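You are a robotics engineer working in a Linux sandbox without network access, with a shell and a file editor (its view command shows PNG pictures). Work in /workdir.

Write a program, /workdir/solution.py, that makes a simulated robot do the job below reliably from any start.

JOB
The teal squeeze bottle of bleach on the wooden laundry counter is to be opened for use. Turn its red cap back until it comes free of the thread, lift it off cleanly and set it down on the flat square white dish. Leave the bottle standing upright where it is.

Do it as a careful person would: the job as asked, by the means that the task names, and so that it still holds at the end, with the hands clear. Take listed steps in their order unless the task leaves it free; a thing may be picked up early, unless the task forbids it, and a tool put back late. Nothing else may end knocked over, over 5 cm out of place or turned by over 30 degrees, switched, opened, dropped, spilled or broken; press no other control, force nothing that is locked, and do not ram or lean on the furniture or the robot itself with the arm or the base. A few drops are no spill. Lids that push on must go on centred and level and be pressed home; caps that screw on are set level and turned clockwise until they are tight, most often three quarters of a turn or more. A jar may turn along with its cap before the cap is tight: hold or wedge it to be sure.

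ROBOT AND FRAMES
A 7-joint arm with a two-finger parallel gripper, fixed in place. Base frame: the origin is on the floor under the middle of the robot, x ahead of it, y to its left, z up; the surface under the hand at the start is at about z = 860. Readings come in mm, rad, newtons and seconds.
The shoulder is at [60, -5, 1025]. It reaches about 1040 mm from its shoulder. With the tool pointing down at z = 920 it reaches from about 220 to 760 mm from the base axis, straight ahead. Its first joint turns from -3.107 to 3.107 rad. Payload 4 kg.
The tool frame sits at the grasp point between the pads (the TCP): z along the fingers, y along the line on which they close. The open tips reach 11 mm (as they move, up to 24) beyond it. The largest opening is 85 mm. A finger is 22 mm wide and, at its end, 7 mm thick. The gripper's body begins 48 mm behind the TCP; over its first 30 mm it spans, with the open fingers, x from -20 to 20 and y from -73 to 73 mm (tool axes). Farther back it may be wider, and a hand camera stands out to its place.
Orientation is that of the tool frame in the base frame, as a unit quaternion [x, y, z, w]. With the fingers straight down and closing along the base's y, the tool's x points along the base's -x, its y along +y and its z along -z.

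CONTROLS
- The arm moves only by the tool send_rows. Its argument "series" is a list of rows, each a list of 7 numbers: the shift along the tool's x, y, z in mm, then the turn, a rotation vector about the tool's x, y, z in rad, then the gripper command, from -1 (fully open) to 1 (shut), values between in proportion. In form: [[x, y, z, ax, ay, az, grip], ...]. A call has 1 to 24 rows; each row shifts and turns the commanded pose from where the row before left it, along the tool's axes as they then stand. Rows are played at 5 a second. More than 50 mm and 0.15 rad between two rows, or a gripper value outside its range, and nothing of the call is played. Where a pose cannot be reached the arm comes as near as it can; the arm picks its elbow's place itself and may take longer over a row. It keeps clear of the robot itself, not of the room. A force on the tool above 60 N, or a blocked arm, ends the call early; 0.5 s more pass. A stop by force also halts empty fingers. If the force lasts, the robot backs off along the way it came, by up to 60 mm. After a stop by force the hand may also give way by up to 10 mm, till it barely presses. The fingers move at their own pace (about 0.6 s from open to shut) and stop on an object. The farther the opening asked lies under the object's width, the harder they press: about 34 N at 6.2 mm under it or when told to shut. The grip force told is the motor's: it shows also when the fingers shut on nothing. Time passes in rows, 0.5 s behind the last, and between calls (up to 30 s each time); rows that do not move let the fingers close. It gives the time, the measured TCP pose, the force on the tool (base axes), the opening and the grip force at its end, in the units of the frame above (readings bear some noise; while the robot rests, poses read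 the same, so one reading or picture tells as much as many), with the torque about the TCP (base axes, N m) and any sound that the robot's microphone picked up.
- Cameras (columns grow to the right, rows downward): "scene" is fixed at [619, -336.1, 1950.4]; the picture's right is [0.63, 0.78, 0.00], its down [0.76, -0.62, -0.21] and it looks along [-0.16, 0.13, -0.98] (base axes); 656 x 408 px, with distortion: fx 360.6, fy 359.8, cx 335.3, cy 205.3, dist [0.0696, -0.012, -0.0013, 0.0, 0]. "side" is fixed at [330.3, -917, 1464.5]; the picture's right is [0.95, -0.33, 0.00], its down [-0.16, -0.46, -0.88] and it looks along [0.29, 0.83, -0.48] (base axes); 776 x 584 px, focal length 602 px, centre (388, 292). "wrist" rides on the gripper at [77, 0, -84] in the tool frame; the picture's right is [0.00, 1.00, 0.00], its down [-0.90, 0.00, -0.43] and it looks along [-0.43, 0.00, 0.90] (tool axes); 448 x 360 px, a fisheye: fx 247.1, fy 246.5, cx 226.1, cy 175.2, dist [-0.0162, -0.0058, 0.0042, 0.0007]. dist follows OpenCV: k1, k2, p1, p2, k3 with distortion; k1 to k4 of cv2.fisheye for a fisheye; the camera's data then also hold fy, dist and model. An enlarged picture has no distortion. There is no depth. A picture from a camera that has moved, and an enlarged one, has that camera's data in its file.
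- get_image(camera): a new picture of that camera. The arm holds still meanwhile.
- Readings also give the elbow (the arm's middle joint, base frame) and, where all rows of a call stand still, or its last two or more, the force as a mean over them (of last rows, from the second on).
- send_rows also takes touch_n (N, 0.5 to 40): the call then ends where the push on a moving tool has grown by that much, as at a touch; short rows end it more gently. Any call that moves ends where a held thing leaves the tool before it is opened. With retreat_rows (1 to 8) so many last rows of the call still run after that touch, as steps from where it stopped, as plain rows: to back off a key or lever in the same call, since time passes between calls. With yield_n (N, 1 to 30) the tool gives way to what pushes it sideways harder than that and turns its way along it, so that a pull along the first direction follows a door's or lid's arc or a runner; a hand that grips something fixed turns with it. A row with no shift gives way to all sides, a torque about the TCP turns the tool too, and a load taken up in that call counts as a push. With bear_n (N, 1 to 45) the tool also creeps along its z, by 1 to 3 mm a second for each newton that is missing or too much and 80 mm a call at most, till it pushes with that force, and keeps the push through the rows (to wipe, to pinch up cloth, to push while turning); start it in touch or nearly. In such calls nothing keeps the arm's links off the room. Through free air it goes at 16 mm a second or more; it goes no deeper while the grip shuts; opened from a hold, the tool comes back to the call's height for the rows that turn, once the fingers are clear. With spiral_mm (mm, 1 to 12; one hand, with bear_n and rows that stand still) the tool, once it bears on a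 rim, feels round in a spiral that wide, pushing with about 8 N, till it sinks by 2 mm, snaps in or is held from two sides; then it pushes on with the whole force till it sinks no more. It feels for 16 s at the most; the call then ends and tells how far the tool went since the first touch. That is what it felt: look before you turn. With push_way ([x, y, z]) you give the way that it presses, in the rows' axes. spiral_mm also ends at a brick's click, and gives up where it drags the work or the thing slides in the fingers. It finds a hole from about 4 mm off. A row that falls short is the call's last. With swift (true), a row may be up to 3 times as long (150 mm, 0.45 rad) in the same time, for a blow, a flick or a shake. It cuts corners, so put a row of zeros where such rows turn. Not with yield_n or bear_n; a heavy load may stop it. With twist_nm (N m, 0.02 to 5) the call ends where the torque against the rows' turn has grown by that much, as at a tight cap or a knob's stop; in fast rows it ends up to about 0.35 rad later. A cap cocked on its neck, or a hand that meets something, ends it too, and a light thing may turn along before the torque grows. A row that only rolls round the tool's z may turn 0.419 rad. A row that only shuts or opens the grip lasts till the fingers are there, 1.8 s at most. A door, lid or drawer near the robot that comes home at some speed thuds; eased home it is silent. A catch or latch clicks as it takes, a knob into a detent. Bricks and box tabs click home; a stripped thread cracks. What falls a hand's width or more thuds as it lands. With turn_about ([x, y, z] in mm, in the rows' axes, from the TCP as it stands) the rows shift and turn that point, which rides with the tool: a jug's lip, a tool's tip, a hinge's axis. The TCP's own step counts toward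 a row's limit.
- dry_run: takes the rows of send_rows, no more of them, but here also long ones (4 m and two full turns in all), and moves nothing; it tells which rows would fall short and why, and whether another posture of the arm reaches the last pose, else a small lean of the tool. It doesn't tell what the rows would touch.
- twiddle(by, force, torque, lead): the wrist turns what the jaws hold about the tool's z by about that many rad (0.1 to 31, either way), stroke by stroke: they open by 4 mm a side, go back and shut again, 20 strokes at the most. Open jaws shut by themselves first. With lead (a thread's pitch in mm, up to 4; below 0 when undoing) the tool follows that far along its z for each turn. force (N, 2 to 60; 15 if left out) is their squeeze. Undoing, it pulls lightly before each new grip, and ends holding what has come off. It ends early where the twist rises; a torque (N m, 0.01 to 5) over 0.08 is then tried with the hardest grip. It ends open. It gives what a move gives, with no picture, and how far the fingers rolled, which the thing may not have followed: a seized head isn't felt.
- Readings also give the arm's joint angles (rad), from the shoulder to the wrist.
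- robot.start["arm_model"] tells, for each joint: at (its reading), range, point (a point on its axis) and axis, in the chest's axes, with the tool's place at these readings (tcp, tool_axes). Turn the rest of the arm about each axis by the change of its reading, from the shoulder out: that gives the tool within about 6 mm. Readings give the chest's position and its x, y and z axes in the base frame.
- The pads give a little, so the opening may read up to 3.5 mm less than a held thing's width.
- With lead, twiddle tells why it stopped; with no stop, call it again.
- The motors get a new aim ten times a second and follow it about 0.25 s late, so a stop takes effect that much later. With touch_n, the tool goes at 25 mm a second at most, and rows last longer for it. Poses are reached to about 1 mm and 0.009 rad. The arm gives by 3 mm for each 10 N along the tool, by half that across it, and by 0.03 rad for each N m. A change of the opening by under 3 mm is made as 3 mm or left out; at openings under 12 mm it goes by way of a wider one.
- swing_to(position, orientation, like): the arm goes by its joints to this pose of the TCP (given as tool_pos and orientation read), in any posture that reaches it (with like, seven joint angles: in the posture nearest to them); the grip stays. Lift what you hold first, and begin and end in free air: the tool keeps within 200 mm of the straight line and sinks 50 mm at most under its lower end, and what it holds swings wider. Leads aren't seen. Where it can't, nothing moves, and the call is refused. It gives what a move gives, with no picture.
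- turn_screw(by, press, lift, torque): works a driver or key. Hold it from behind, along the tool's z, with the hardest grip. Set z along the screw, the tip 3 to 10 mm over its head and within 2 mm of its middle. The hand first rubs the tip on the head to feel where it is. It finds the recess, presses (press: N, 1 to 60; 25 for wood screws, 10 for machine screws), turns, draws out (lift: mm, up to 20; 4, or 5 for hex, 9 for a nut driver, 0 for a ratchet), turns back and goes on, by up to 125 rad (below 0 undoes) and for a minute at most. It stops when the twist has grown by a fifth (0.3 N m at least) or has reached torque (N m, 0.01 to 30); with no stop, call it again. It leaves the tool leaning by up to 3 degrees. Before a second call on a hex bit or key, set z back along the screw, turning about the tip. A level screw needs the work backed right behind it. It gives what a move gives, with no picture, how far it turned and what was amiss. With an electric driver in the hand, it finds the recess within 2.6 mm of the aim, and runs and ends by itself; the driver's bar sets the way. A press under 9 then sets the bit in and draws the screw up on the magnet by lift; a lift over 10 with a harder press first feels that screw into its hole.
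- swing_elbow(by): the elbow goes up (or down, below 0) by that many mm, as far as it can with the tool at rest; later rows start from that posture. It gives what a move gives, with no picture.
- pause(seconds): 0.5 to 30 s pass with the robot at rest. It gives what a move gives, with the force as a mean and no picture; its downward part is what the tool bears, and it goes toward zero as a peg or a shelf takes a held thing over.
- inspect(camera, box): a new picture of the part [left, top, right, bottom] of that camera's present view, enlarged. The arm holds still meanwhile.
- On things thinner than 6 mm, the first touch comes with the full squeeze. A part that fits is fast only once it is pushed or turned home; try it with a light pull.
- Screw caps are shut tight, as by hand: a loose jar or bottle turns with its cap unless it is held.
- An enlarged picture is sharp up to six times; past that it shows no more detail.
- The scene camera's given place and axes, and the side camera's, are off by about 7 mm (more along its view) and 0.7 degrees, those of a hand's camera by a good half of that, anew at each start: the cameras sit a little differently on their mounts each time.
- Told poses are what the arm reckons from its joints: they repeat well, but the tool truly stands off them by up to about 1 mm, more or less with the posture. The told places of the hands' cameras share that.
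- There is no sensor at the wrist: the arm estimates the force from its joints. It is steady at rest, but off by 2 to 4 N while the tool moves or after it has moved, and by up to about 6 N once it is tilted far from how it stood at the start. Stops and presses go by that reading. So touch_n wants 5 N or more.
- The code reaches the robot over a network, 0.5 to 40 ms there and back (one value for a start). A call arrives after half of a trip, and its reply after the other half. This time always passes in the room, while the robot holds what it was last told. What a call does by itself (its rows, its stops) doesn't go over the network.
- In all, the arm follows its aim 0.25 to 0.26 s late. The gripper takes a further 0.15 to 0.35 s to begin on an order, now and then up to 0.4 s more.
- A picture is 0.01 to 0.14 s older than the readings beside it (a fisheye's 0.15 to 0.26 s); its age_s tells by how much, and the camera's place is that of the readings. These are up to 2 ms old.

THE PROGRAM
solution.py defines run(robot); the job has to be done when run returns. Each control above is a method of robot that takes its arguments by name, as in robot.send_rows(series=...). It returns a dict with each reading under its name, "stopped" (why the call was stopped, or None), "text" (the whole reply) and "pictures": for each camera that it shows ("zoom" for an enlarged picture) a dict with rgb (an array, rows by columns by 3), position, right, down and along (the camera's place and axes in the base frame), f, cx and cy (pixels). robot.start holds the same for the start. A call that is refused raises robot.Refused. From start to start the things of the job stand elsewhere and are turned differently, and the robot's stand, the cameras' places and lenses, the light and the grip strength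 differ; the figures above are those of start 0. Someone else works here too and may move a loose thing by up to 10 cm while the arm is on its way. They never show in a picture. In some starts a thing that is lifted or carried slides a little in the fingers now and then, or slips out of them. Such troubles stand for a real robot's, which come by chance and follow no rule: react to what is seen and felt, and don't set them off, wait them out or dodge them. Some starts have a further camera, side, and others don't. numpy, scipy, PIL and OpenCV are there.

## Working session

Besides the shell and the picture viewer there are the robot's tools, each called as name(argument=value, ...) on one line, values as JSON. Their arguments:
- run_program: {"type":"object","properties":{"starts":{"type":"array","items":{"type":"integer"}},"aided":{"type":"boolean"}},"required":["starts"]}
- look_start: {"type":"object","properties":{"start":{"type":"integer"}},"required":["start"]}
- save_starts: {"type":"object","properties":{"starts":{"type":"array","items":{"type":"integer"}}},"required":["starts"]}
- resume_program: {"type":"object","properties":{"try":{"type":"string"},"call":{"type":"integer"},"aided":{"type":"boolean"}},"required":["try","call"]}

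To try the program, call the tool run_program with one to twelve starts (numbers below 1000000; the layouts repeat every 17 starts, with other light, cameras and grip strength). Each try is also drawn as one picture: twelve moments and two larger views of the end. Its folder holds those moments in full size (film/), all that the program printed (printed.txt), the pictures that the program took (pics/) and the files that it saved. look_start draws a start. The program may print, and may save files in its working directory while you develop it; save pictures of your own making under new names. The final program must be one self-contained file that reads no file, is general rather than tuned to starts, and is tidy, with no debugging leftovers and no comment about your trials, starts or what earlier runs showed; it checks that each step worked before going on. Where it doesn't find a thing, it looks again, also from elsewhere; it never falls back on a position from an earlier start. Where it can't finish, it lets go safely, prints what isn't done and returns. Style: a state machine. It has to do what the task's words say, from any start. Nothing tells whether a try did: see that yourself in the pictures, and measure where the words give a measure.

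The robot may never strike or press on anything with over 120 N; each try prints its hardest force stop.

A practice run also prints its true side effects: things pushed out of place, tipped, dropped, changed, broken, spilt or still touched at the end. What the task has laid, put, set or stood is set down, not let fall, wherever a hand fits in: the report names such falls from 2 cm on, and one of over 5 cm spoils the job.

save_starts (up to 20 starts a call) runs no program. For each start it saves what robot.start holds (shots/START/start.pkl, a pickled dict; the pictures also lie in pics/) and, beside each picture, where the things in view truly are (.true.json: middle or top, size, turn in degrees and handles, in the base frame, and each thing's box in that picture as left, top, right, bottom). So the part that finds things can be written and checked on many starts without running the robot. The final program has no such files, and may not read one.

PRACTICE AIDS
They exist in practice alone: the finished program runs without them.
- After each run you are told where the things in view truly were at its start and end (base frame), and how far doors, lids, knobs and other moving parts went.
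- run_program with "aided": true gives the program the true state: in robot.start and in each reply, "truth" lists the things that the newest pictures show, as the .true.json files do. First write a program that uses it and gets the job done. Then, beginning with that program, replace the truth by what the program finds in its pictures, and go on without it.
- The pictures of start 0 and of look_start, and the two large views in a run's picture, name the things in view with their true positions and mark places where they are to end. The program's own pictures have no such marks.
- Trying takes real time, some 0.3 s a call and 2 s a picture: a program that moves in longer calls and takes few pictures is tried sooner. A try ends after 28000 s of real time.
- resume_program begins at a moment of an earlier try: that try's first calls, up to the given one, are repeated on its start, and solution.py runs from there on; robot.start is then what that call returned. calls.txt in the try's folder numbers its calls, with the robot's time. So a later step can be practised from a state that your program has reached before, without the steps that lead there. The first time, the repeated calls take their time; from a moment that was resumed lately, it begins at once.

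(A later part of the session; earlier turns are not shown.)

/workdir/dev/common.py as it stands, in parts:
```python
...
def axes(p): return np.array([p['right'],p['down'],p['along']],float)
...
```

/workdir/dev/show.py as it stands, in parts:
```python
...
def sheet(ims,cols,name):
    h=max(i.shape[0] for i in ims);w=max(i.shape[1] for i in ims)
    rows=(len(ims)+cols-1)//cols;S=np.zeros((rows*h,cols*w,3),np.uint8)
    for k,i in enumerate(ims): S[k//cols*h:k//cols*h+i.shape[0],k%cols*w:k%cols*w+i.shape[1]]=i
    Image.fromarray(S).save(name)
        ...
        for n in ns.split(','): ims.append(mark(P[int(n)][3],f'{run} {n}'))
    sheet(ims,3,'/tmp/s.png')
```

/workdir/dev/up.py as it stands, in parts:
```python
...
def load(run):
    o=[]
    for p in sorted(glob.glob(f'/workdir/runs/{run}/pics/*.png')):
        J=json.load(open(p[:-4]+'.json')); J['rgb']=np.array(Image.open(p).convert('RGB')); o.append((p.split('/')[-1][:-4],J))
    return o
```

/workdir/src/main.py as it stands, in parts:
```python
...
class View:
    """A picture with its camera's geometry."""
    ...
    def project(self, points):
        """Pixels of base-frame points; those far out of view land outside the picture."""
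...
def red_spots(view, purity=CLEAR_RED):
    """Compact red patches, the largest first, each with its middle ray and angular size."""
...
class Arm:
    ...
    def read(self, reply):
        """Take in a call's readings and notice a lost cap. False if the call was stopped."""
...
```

run_program(starts=[441414,683291,98628,599347,273203,75783,129759,517139], aided=false)

```text
start 441414: the program ran to its end; ended at 252 s after 116 calls; force stops 0; side effects: none; picture: runs/056_start441414/film.png
truly, at the start (base frame, mm): thick bleach bottle middle [655.0, 453.0, 991.0], turned 65.0 degrees; tablet dish middle [491.0, 28.0, 864.0], turned -18.0 degrees; hand spa dial middle [294.0, 482.0, 897.0], turned to 0.0 degrees (shut 0.0, open 120.0); hand spa middle [395.0, 512.0, 915.0], turned -45.0 degrees
truly, at the end (base frame, mm): thick bleach bottle middle [655.0, 454.0, 991.0], turned 68.0 degrees; tablet dish middle [491.0, 28.0, 864.0], turned -18.0 degrees; lid middle [491.0, 30.0, 878.0], turned 21.0 degrees; spin dryer crank middle [624.0, 300.0, 1013.0], turned to 0.0 degrees (shut 0.0, open 360.0); spin dryer lid middle [761.0, 156.0, 1014.0], turned to -0.0 degrees (shut 0.0, open 95.0); spin dryer basket middle [764.0, 159.0, 932.0], turned to 0.0 degrees (shut 0.0, open 360.0)
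truly, parts that move: hand spa dial turns from 0 (shut) to 120 (open) degrees: 0 at the start, 0 to 0 on the way, 0 at the end; spin dryer crank turns from 0 (shut) to 360 (open) degrees: 0 at the start, 0 to 0 on the way, 0 at the end; spin dryer lid turns from 0 (shut) to 95 (open) degrees: -0 at the start, -0 to -0 on the way, -0 at the end; spin dryer basket turns from 0 (shut) to 360 (open) degrees: 0 at the start, 0 to 0 on the way, 0 at the end; laundry top drawer slides from 0 (shut) to 380 (open) mm: 0 at the start, 0 to 0 on the way, 0 at the end
Done: the cap lies on the dish and the bottle stands open in its place.

start 683291: the program ran to its end; ended at 198 s after 94 calls; force stops 0; side effects: none; picture: runs/056_start683291/film.png
truly, at the start (base frame, mm): thick bleach bottle middle [318.0, 382.0, 991.0], turned -56.0 degrees; tablet dish middle [79.0, 340.0, 864.0], turned -51.0 degrees; lid middle [318.0, 382.0, 1112.0], turned -56.0 degrees; hand spa dial middle [-71.0, 524.0, 897.0], turned to 0.0 degrees (shut 0.0, open 120.0); spin dryer crank middle [293.0, 619.0, 1013.0], turned to 0.0 degrees (shut 0.0, open 360.0); hand spa middle [-18.0, 615.0, 915.0], turned -2.0 degrees
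truly, at the end (base frame, mm): thick bleach bottle middle [318.0, 382.0, 991.0], turned -55.0 degrees; tablet dish middle [79.0, 340.0, 864.0], turned -51.0 degrees; lid middle [84.0, 336.0, 878.0], turned -83.0 degrees; hand spa dial middle [-71.0, 524.0, 897.0], turned to 0.0 degrees (shut 0.0, open 120.0); spin dryer crank middle [293.0, 619.0, 1013.0], turned to 0.0 degrees (shut 0.0, open 360.0); hand spa middle [-18.0, 615.0, 915.0], turned -2.0 degrees
truly, parts that move: hand spa dial turns from 0 (shut) to 120 (open) degrees: 0 at the start, 0 to 0 on the way, 0 at the end; spin dryer crank turns from 0 (shut) to 360 (open) degrees: 0 at the start, 0 to 0 on the way, 0 at the end; spin dryer lid turns from 0 (shut) to 95 (open) degrees: -0 at the start, -0 to -0 on the way, -0 at the end; spin dryer basket turns from 0 (shut) to 360 (open) degrees: 0 at the start, 0 to 0 on the way, 0 at the end; thermometer button slides from 0 (shut) to 3 (open) mm: -0 at the start, -0 to -0 on the way, -0 at the end; laundry cupboard right door turns from 0 (shut) to 95 (open) degrees: 0 at the start, 0 to 0 on the way, 0 at the end
Done: the cap lies on the dish and the bottle stands open in its place.

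start 98628: the program ran to its end; ended at 184 s after 87 calls; force stops 0; side effects: none; picture: runs/056_start98628/film.png
truly, at the start (base frame, mm): thick bleach bottle middle [428.0, 304.0, 991.0], turned 148.0 degrees; tablet dish middle [269.0, 328.0, 864.0], turned -72.0 degrees; lid middle [428.0, 304.0, 1112.0], turned 148.0 degrees; spin dryer crank middle [603.0, 398.0, 1013.0], turned to 0.0 degrees (shut 0.0, open 360.0); spin dryer lid middle [755.0, 269.0, 1014.0], turned to -0.0 degrees (shut 0.0, open 95.0)
truly, at the end (base frame, mm): thick bleach bottle middle [428.0, 304.0, 991.0], turned 149.0 degrees; tablet dish middle [269.0, 328.0, 864.0], turned -72.0 degrees; lid middle [269.0, 329.0, 878.0], turned -66.0 degrees; hand spa dial middle [257.0, 544.0, 897.0], turned to 0.0 degrees (shut 0.0, open 120.0); spin dryer crank middle [603.0, 398.0, 1013.0], turned to 0.0 degrees (shut 0.0, open 360.0); hand spa middle [354.0, 584.0, 915.0], turned -39.0 degrees
truly, parts that move: spin dryer crank turns from 0 (shut) to 360 (open) degrees: 0 at the start, 0 to 0 on the way, 0 at the end; spin dryer lid turns from 0 (shut) to 95 (open) degrees: -0 at the start, -0 to -0 on the way, -0 at the end; hand spa dial turns from 0 (shut) to 120 (open) degrees: 0 at the start, 0 to 0 on the way, 0 at the end; spin dryer basket turns from 0 (shut) to 360 (open) degrees: 0 at the start, 0 to 0 on the way, 0 at the end; thermometer button slides from 0 (shut) to 3 (open) mm: -0 at the start, -0 to -0 on the way, -0 at the end
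Done: the cap lies on the dish and the bottle stands open in its place.

start 599347: the program ran to its end; ended at 253 s after 114 calls; force stops 0; side effects: none; picture: runs/056_start599347/film.png
truly, at the start (base frame, mm): thick bleach bottle middle [748.0, 297.0, 991.0], turned -112.0 degrees; tablet dish middle [474.0, 59.0, 864.0], turned -124.0 degrees; spin dryer crank middle [594.0, 268.0, 1013.0], turned to 0.0 degrees (shut 0.0, open 360.0)
truly, at the end (base frame, mm): thick bleach bottle middle [747.0, 298.0, 991.0], turned -108.0 degrees; tablet dish middle [474.0, 59.0, 864.0], turned -124.0 degrees; lid middle [473.0, 61.0, 878.0], turned -138.0 degrees; spin dryer crank middle [594.0, 268.0, 1013.0], turned to 0.0 degrees (shut 0.0, open 360.0); spin dryer lid middle [728.0, 121.0, 1014.0], turned to -0.0 degrees (shut 0.0, open 95.0); spin dryer basket middle [731.0, 123.0, 932.0], turned to 0.0 degrees (shut 0.0, open 360.0)
truly, parts that move: spin dryer crank turns from 0 (shut) to 360 (open) degrees: 0 at the start, 0 to 0 on the way, 0 at the end; spin dryer lid turns from 0 (shut) to 95 (open) degrees: -0 at the start, -0 to -0 on the way, -0 at the end; spin dryer basket turns from 0 (shut) to 360 (open) degrees: 0 at the start, 0 to 0 on the way, 0 at the end; hand spa dial turns from 0 (shut) to 120 (open) degrees: 0 at the start, 0 to 0 on the way, 0 at the end
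Done: the cap lies on the dish and the bottle stands open in its place.

start 273203: the program ran to its end; ended at 249 s after 116 calls; force stops 0; side effects: none; picture: runs/056_start273203/film.png
truly, at the start (base frame, mm): thick bleach bottle middle [570.0, -445.0, 991.0], turned -126.0 degrees; tablet dish middle [378.0, -195.0, 864.0], turned 52.0 degrees; spin dryer crank middle [464.0, -378.0, 1013.0], turned to 0.0 degrees (shut 0.0, open 360.0); lid middle [570.0, -445.0, 1112.0], turned -126.0 degrees; hand spa dial middle [628.0, -39.0, 897.0], turned to 0.0 degrees (shut 0.0, open 120.0)
truly, at the end (base frame, mm): thick bleach bottle middle [570.0, -444.0, 991.0], turned -123.0 degrees; tablet dish middle [378.0, -195.0, 864.0], turned 52.0 degrees; spin dryer crank middle [464.0, -378.0, 1013.0], turned to 0.0 degrees (shut 0.0, open 360.0); lid middle [373.0, -189.0, 878.0], turned -133.0 degrees; spin dryer lid middle [328.0, -523.0, 1014.0], turned to -0.0 degrees (shut 0.0, open 95.0); hand spa dial middle [628.0, -39.0, 897.0], turned to 0.0 degrees (shut 0.0, open 120.0); spin dryer basket middle [331.0, -526.0, 932.0], turned to 0.0 degrees (shut 0.0, open 360.0); hand spa middle [663.0, -138.0, 915.0], turned -132.0 degrees
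truly, parts that move: spin dryer crank turns from 0 (shut) to 360 (open) degrees: 0 at the start, 0 to 0 on the way, 0 at the end; hand spa dial turns from 0 (shut) to 120 (open) degrees: 0 at the start, 0 to 0 on the way, 0 at the end; spin dryer lid turns from 0 (shut) to 95 (open) degrees: -0 at the start, -0 to -0 on the way, -0 at the end; spin dryer basket turns from 0 (shut) to 360 (open) degrees: 0 at the start, 0 to 0 on the way, 0 at the end
Done: the cap lies on the dish and the bottle stands open in its place.

start 75783: the program ran to its end; ended at 198 s after 94 calls; force stops 0; side effects: none; picture: runs/056_start75783/film.png
truly, at the start (base frame, mm): thick bleach bottle middle [460.0, 302.0, 991.0], turned -119.0 degrees; tablet dish middle [501.0, 68.0, 864.0], turned -124.0 degrees; lid middle [460.0, 302.0, 1112.0], turned -119.0 degrees; hand spa dial middle [289.0, 473.0, 897.0], turned to 0.0 degrees (shut 0.0, open 120.0); bath thermometer middle [26.0, 476.0, 868.0], turned -36.0 degrees; thermometer button middle [-41.0, 526.0, 878.0], slid to -0.0 (shut 0.0, open 3.0); rolled face cloth middle [13.0, 582.0, 886.0]
truly, at the end (base frame, mm): thick bleach bottle middle [460.0, 303.0, 991.0], turned -118.0 degrees; tablet dish middle [501.0, 68.0, 864.0], turned -124.0 degrees; lid middle [504.0, 66.0, 878.0], turned 29.0 degrees; spin dryer crank middle [630.0, 314.0, 1013.0], turned to 0.0 degrees (shut 0.0, open 360.0); spin dryer lid middle [777.0, 180.0, 1014.0], turned to -0.0 degrees (shut 0.0, open 95.0); spin dryer basket middle [780.0, 183.0, 932.0], turned to 0.0 degrees (shut 0.0, open 360.0)
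truly, parts that move: hand spa dial turns from 0 (shut) to 120 (open) degrees: 0 at the start, 0 to 0 on the way, 0 at the end; thermometer button slides from 0 (shut) to 3 (open) mm: -0 at the start, -0 to -0 on the way, -0 at the end; spin dryer crank turns from 0 (shut) to 360 (open) degrees: 0 at the start, 0 to 0 on the way, 0 at the end; spin dryer lid turns from 0 (shut) to 95 (open) degrees: -0 at the start, -0 to -0 on the way, -0 at the end; spin dryer basket turns from 0 (shut) to 360 (open) degrees: 0 at the start, 0 to 0 on the way, 0 at the end
Done: the cap lies on the dish and the bottle stands open in its place.

start 129759: the program ran to its end; ended at 200 s after 93 calls; force stops 0; side effects: none; picture: runs/056_start129759/film.png
truly, at the start (base frame, mm): thick bleach bottle middle [484.0, 282.0, 991.0], turned 129.0 degrees; tablet dish middle [506.0, 117.0, 864.0], turned 125.0 degrees; lid middle [484.0, 282.0, 1112.0], turned 129.0 degrees; spin dryer crank middle [647.0, 222.0, 1013.0], turned to 0.0 degrees (shut 0.0, open 360.0)
truly, at the end (base frame, mm): thick bleach bottle middle [484.0, 282.0, 991.0], turned 129.0 degrees; tablet dish middle [506.0, 117.0, 864.0], turned 125.0 degrees; spin dryer crank middle [647.0, 222.0, 1013.0], turned to 0.0 degrees (shut 0.0, open 360.0); lid middle [510.0, 118.0, 878.0], turned 8.0 degrees; spin dryer lid middle [767.0, 63.0, 1014.0], turned to -0.0 degrees (shut 0.0, open 95.0); spin dryer basket middle [770.0, 66.0, 932.0], turned to 0.0 degrees (shut 0.0, open 360.0)
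truly, parts that move: spin dryer crank turns from 0 (shut) to 360 (open) degrees: 0 at the start, 0 to 0 on the way, 0 at the end; hand spa dial turns from 0 (shut) to 120 (open) degrees: 0 at the start, 0 to 0 on the way, 0 at the end; spin dryer lid turns from 0 (shut) to 95 (open) degrees: -0 at the start, -0 to -0 on the way, -0 at the end; spin dryer basket turns from 0 (shut) to 360 (open) degrees: 0 at the start, 0 to 0 on the way, 0 at the end
Done: the cap lies on the dish and the bottle stands open in its place.

start 517139: the program ran to its end; ended at 199 s after 94 calls; force stops 0; side effects: none; picture: runs/056_start517139/film.png
truly, at the start (base frame, mm): thick bleach bottle middle [381.0, 222.0, 991.0], turned 46.0 degrees; tablet dish middle [569.0, 31.0, 864.0], turned 138.0 degrees; lid middle [381.0, 222.0, 1112.0], turned 46.0 degrees; hand spa dial middle [311.0, 473.0, 897.0], turned to 0.0 degrees (shut 0.0, open 120.0); hand spa middle [412.0, 502.0, 915.0], turned -46.0 degrees
truly, at the end (base frame, mm): thick bleach bottle middle [381.0, 222.0, 991.0], turned 47.0 degrees; tablet dish middle [569.0, 31.0, 864.0], turned 138.0 degrees; lid middle [566.0, 29.0, 878.0], turned -169.0 degrees; spin dryer lid middle [773.0, 141.0, 1014.0], turned to -0.0 degrees (shut 0.0, open 95.0); spin dryer crank middle [637.0, 287.0, 1013.0], turned to 0.0 degrees (shut 0.0, open 360.0); spin dryer basket middle [776.0, 144.0, 932.0], turned to 0.0 degrees (shut 0.0, open 360.0)
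truly, parts that move: hand spa dial turns from 0 (shut) to 120 (open) degrees: 0 at the start, 0 to 0 on the way, 0 at the end; spin dryer crank turns from 0 (shut) to 360 (open) degrees: 0 at the start, 0 to 0 on the way, 0 at the end; spin dryer lid turns from 0 (shut) to 95 (open) degrees: -0 at the start, -0 to -0 on the way, -0 at the end; spin dryer basket turns from 0 (shut) to 360 (open) degrees: 0 at the start, 0 to 0 on the way, 0 at the end; laundry top drawer slides from 0 (shut) to 380 (open) mm: 0 at the start, 0 to 0 on the way, 0 at the end
Done: the cap lies on the dish and the bottle stands open in its place.
```

View /workdir/runs/055_start114704/film.png

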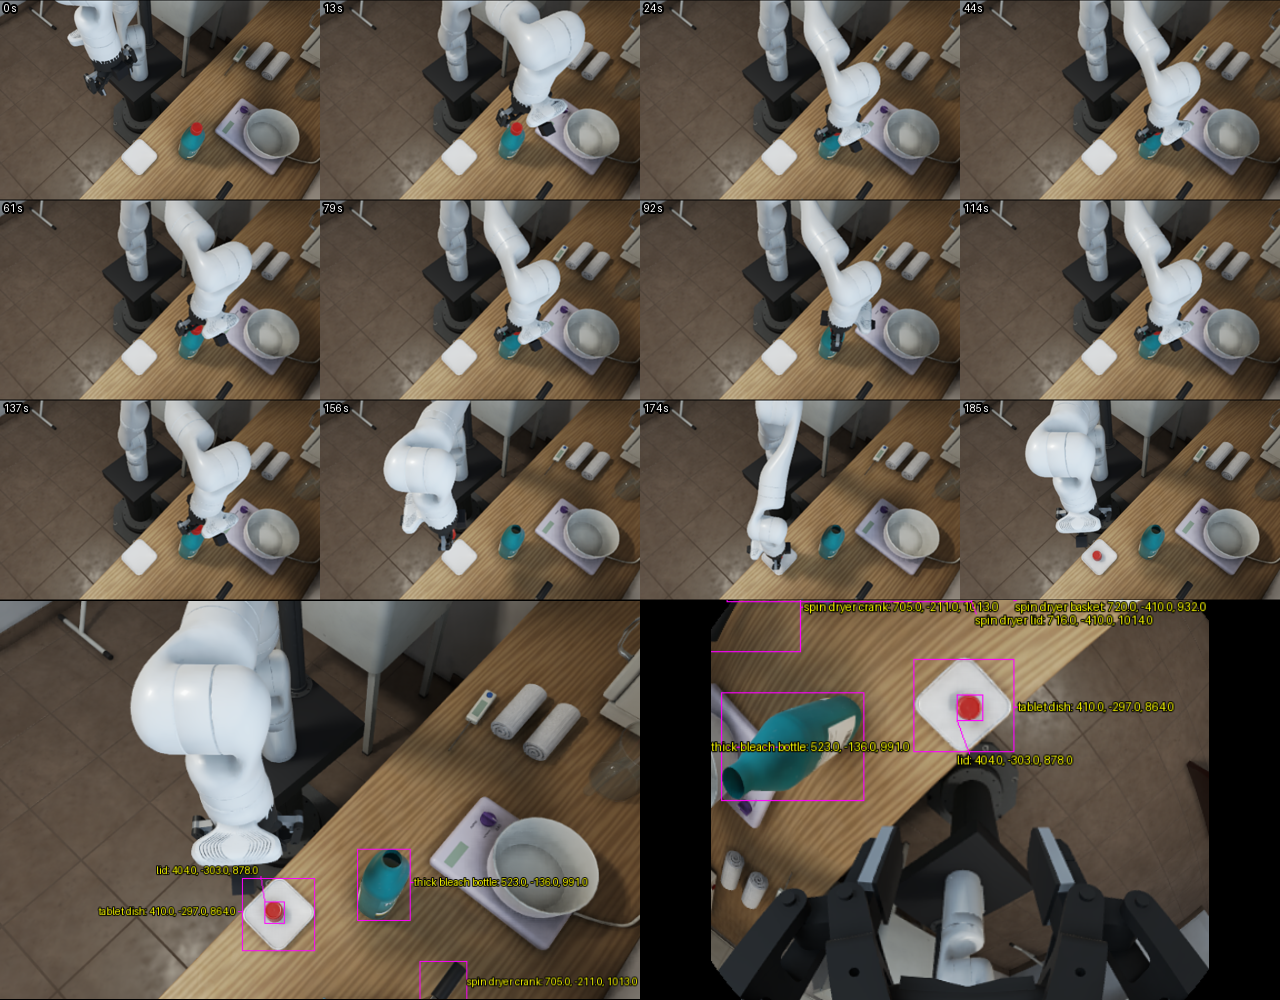

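```bash
cd /workdir && md5sum solution.py src/main.py && grep -nEi "truth|open\(|pickle|imread|imwrite|\.save|trial|debug|TODO|start [0-9]" solution.py; grep -n "^import\|^from\|print(" solution.py; tail -n 14 runs/056_start517139/calls.txt | cut -c1-220
python3 - <<'E'
import sys,glob,numpy as np,cv2
sys.path[:0]=['dev']; import up,show
ims=[]
for f in sorted(glob.glob('runs/05[56]_start*')):
    r=f.split('/')[-1]; W=[p for n,p in up.load(r) if 'wrist' in n]
    im=np.ascontiguousarray(cv2.resize(W[-2]['rgb'][170:310,150:300],None,fx=1.4,fy=1.4))
    cv2.putText(im,r[9:],(3,14),0,0.5,(255,255,0),1); ims.append(im)
show.sheet(ims,6,'/tmp/s.png')
E
```

```text
5811dd6b7379513c4a50b50d3f2c6192  solution.py
5811dd6b7379513c4a50b50d3f2c6192  src/main.py
7:from collections import Counter, namedtuple
8:from itertools import product
10:import cv2
11:import numpy as np
12:from scipy.spatial.transform import Rotation
546:            print("Done: the cap lies on the dish and the bottle stands open in its place.")
549:            print(f"Not done: {self.to_do} ({reason}).")
967:                print(f"While letting go, the step '{step.__name__}' failed.")
81 161.3 s get_image
82 166.9 s send_rows
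83 175.2 s send_rows
84 175.2 s get_image
85 176.7 s send_rows
86 181.2 s send_rows
87 185.4 s send_rows
88 186.9 s send_rows
89 188.7 s send_rows
90 192.0 s send_rows
91 197.2 s send_rows
92 198.3 s send_rows
93 198.3 s get_image
94 199.0 s get_image
```

View /tmp/s.png

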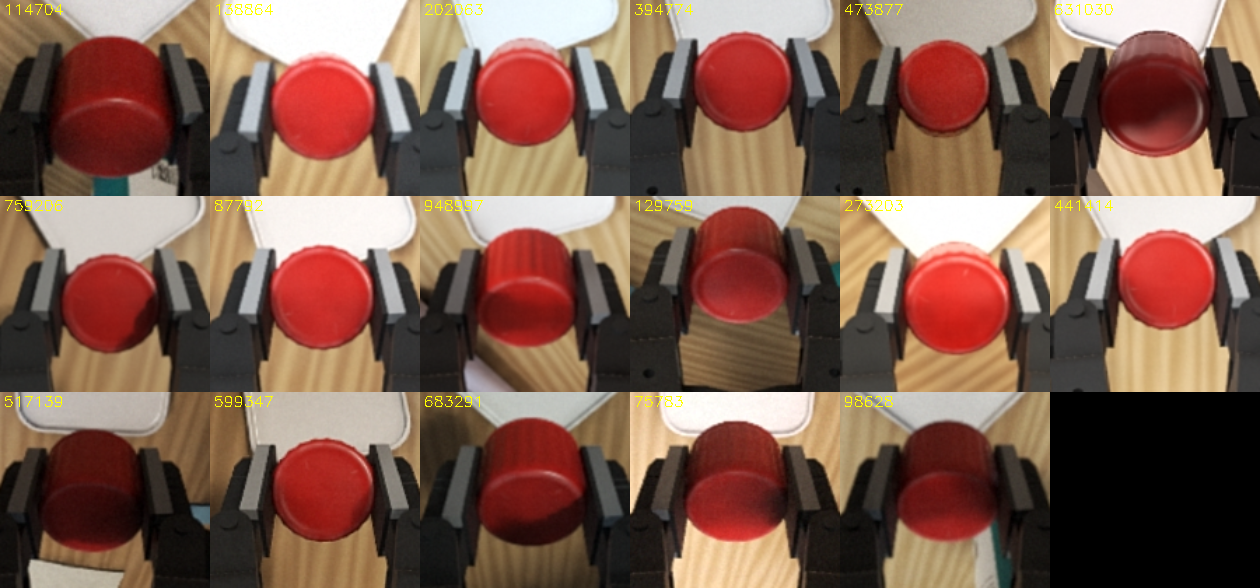

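```bash
cd /workdir && python3 - <<'E'
import sys,glob,numpy as np,cv2
sys.path[:0]=['dev','src']; import up,show,main as M
ims=[]
for f in sorted(glob.glob('runs/05[56]_start*')):
    r=f.split('/')[-1]; W=[p for n,p in up.load(r) if 'wrist' in n]; o=[]
    for p in W[-3:-1]:
        v=M.View(p); s=M.red_spots(v)[0]; c=v.axes@s.ray*36/s.size
        t=np.array([77,0,-84])+c@np.array([[0,1,0],[-.9,0,-.43],[-.43,0,.9]]); o.append((round(36/s.size,1),t.round().tolist()))
    T=[float(l.split()[1]) for l in open(f+'/calls.txt') if l[0].isdigit()]
    print(r,o,np.diff(T)[-9:].round(1))
E
```

```text
055_start114704 [(np.float64(103.7), [11.0, 1.0, -4.0]), (np.float64(101.2), [9.0, 1.0, -9.0])] [1.4 4.6 4.  1.6 1.7 3.3 3.7 0.1 0.6]
055_start138864 [(np.float64(118.0), [-2.0, 3.0, 3.0]), (np.float64(130.3), [-10.0, 2.0, 12.0])] [3.7 1.7 1.7 3.3 1.1 2.7 1.1 0.  0.7]
055_start202063 [(np.float64(123.1), [-2.0, -0.0, 10.0]), (np.float64(133.9), [-9.0, -1.0, 18.0])] [4.1 3.9 1.5 1.7 3.3 2.7 1.1 0.  0.7]
055_start394774 [(np.float64(130.4), [-3.0, 2.0, 19.0]), (np.float64(137.2), [-7.0, 2.0, 24.0])] [3.8 3.5 1.5 1.7 3.4 1.1 2.7 0.  0.7]
055_start473877 [(np.float64(131.7), [-6.0, -2.0, 18.0]), (np.float64(145.9), [-14.0, -1.0, 30.0])] [2.3 3.  3.8 1.5 1.7 3.3 3.1 0.  0.7]
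055_start631030 [(np.float64(112.3), [5.0, -0.0, 2.0]), (np.float64(116.0), [2.0, -0.0, 4.0])] [4.4 3.7 1.7 1.7 3.3 1.1 2.5 0.  0.7]
055_start759206 [(np.float64(130.6), [-9.0, 2.0, 14.0]), (np.float64(139.1), [-16.0, 1.0, 19.0])] [3.3 3.6 1.5 1.7 3.4 1.1 2.9 0.  0.7]
055_start87792 [(np.float64(121.9), [-3.0, 2.0, 7.0]), (np.float64(129.7), [-8.0, 2.0, 14.0])] [2.  3.9 3.8 1.6 1.8 3.2 2.8 0.  0.6]
055_start948997 [(np.float64(113.6), [4.0, 0.0, 3.0]), (np.float64(119.4), [1.0, -1.0, 7.0])] [4.6 3.7 1.5 1.7 3.3 1.1 4.3 0.  0.7]
056_start129759 [(np.float64(117.7), [7.0, 1.0, 10.0]), (np.float64(120.6), [6.0, 0.0, 13.0])] [4.7 3.7 1.5 1.8 3.3 1.1 5.  0.  0.6]
056_start273203 [(np.float64(122.1), [-3.0, 4.0, 8.0]), (np.float64(126.8), [-7.0, 3.0, 10.0])] [1.8 4.2 3.8 1.6 1.6 3.4 2.7 0.  0.6]
056_start441414 [(np.float64(128.4), [-2.0, 3.0, 17.0]), (np.float64(135.6), [-7.0, 3.0, 22.0])] [2.  3.8 3.8 1.5 1.7 3.3 2.7 0.  0.7]
056_start517139 [(np.float64(115.4), [3.0, -6.0, 4.0]), (np.float64(119.4), [-1.0, -5.0, 6.0])] [4.5 4.2 1.5 1.8 3.3 5.2 1.1 0.  0.7]
056_start599347 [(np.float64(123.7), [-3.0, 2.0, 10.0]), (np.float64(132.7), [-9.0, 2.0, 17.0])] [3.8 3.7 1.8 1.7 3.3 1.1 2.7 0.1 0.7]
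056_start683291 [(np.float64(110.4), [7.0, 2.0, 1.0]), (np.float64(114.1), [5.0, 2.0, 4.0])] [4.7 3.6 1.9 1.8 3.3 1.2 3.7 0.1 0.6]
056_start75783 [(np.float64(107.6), [8.0, -1.0, -2.0]), (np.float64(119.6), [1.0, -1.0, 8.0])] [1.4 4.6 3.7 1.5 1.7 3.3 5.1 0.1 0.6]
056_start98628 [(np.float64(115.8), [4.0, 0.0, 5.0]), (np.float64(119.7), [1.0, -0.0, 8.0])] [1.4 4.5 3.6 1.5 1.7 3.3 3.7 0.  0.6]
```

```bash
cd /workdir && md5sum solution.py && python3 - <<'E'
import sys,glob,numpy as np,cv2
sys.path[:0]=['dev','src']; import up,show
rows=[[],[]]
for s in (114704,138864,473877,75783,948997,202063):
    r=glob.glob(f'runs/05[56]_start{s}')[0].split('/')[-1]; W=[p for n,p in up.load(r) if 'wrist' in n]
    for k,p in enumerate(W[-3:-1]):
        im=np.ascontiguousarray(cv2.resize(p['rgb'][170:310,150:300],None,fx=1.4,fy=1.4))
        cv2.putText(im,f'{s} {"carry" if k==0 else "low"}',(3,14),0,0.5,(255,255,0),1); rows[k].append(im)
show.sheet(rows[0]+rows[1],6,'/tmp/pairs.png')
E
```

```text
5811dd6b7379513c4a50b50d3f2c6192  solution.py
```

View /tmp/pairs.png

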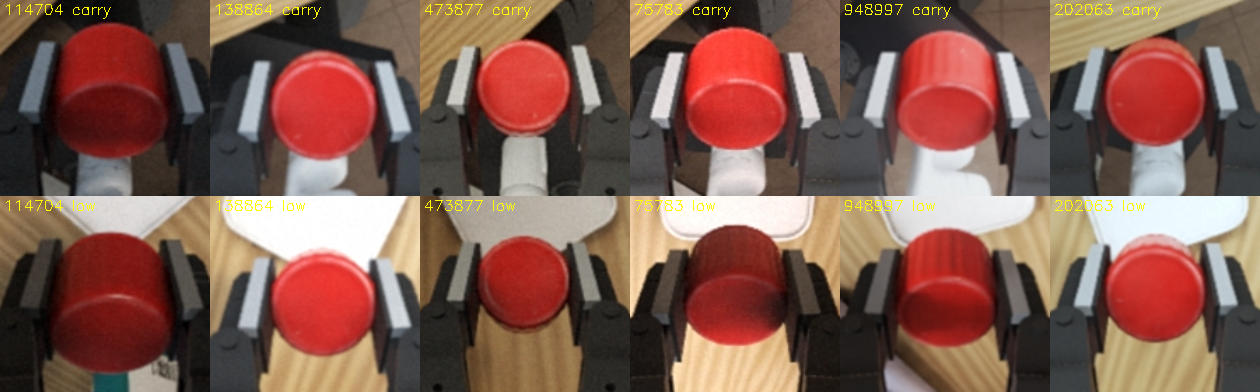

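```bash
cd /workdir && python3 - <<'E'
import sys,glob,numpy as np
sys.path[:0]=['dev','src']; import up,main as M
for f in sorted(glob.glob('runs/05[56]_start*')):
    r=f.split('/')[-1]; W=[p for n,p in up.load(r) if 'wrist' in n]
    px=[v.project(v.eye+100*M.red_spots(v,0.4)[0].ray)[0] for v in map(M.View,W[-3:-1])]
    print(r,(px[1]-px[0]).round(1),open(f+'/printed.txt').read().strip()[:5])
E
```

```text
055_start114704 [ 0.7 11.7] Done:
055_start138864 [-0.1  1.7] Done:
055_start202063 [-0.5  1.8] Done:
055_start394774 [-0.2  0.7] Done:
055_start473877 [ 1.3 -0.9] Done:
055_start631030 [-0.2  6.9] Done:
055_start759206 [-1.1  4.1] Done:
055_start87792 [0.3 0.5] Done:
055_start948997 [-0.9  0.3] Done:
056_start129759 [-2.2  0.5] Done:
056_start273203 [-0.7  3.5] Done:
056_start441414 [0.3 1.1] Done:
056_start517139 [0.1 4.5] Done:
056_start599347 [0.2 0.7] Done:
056_start683291 [0.6 0.1] Done:
056_start75783 [0.8 0.5] Done:
056_start98628 [-0.7  2.1] Done:
```

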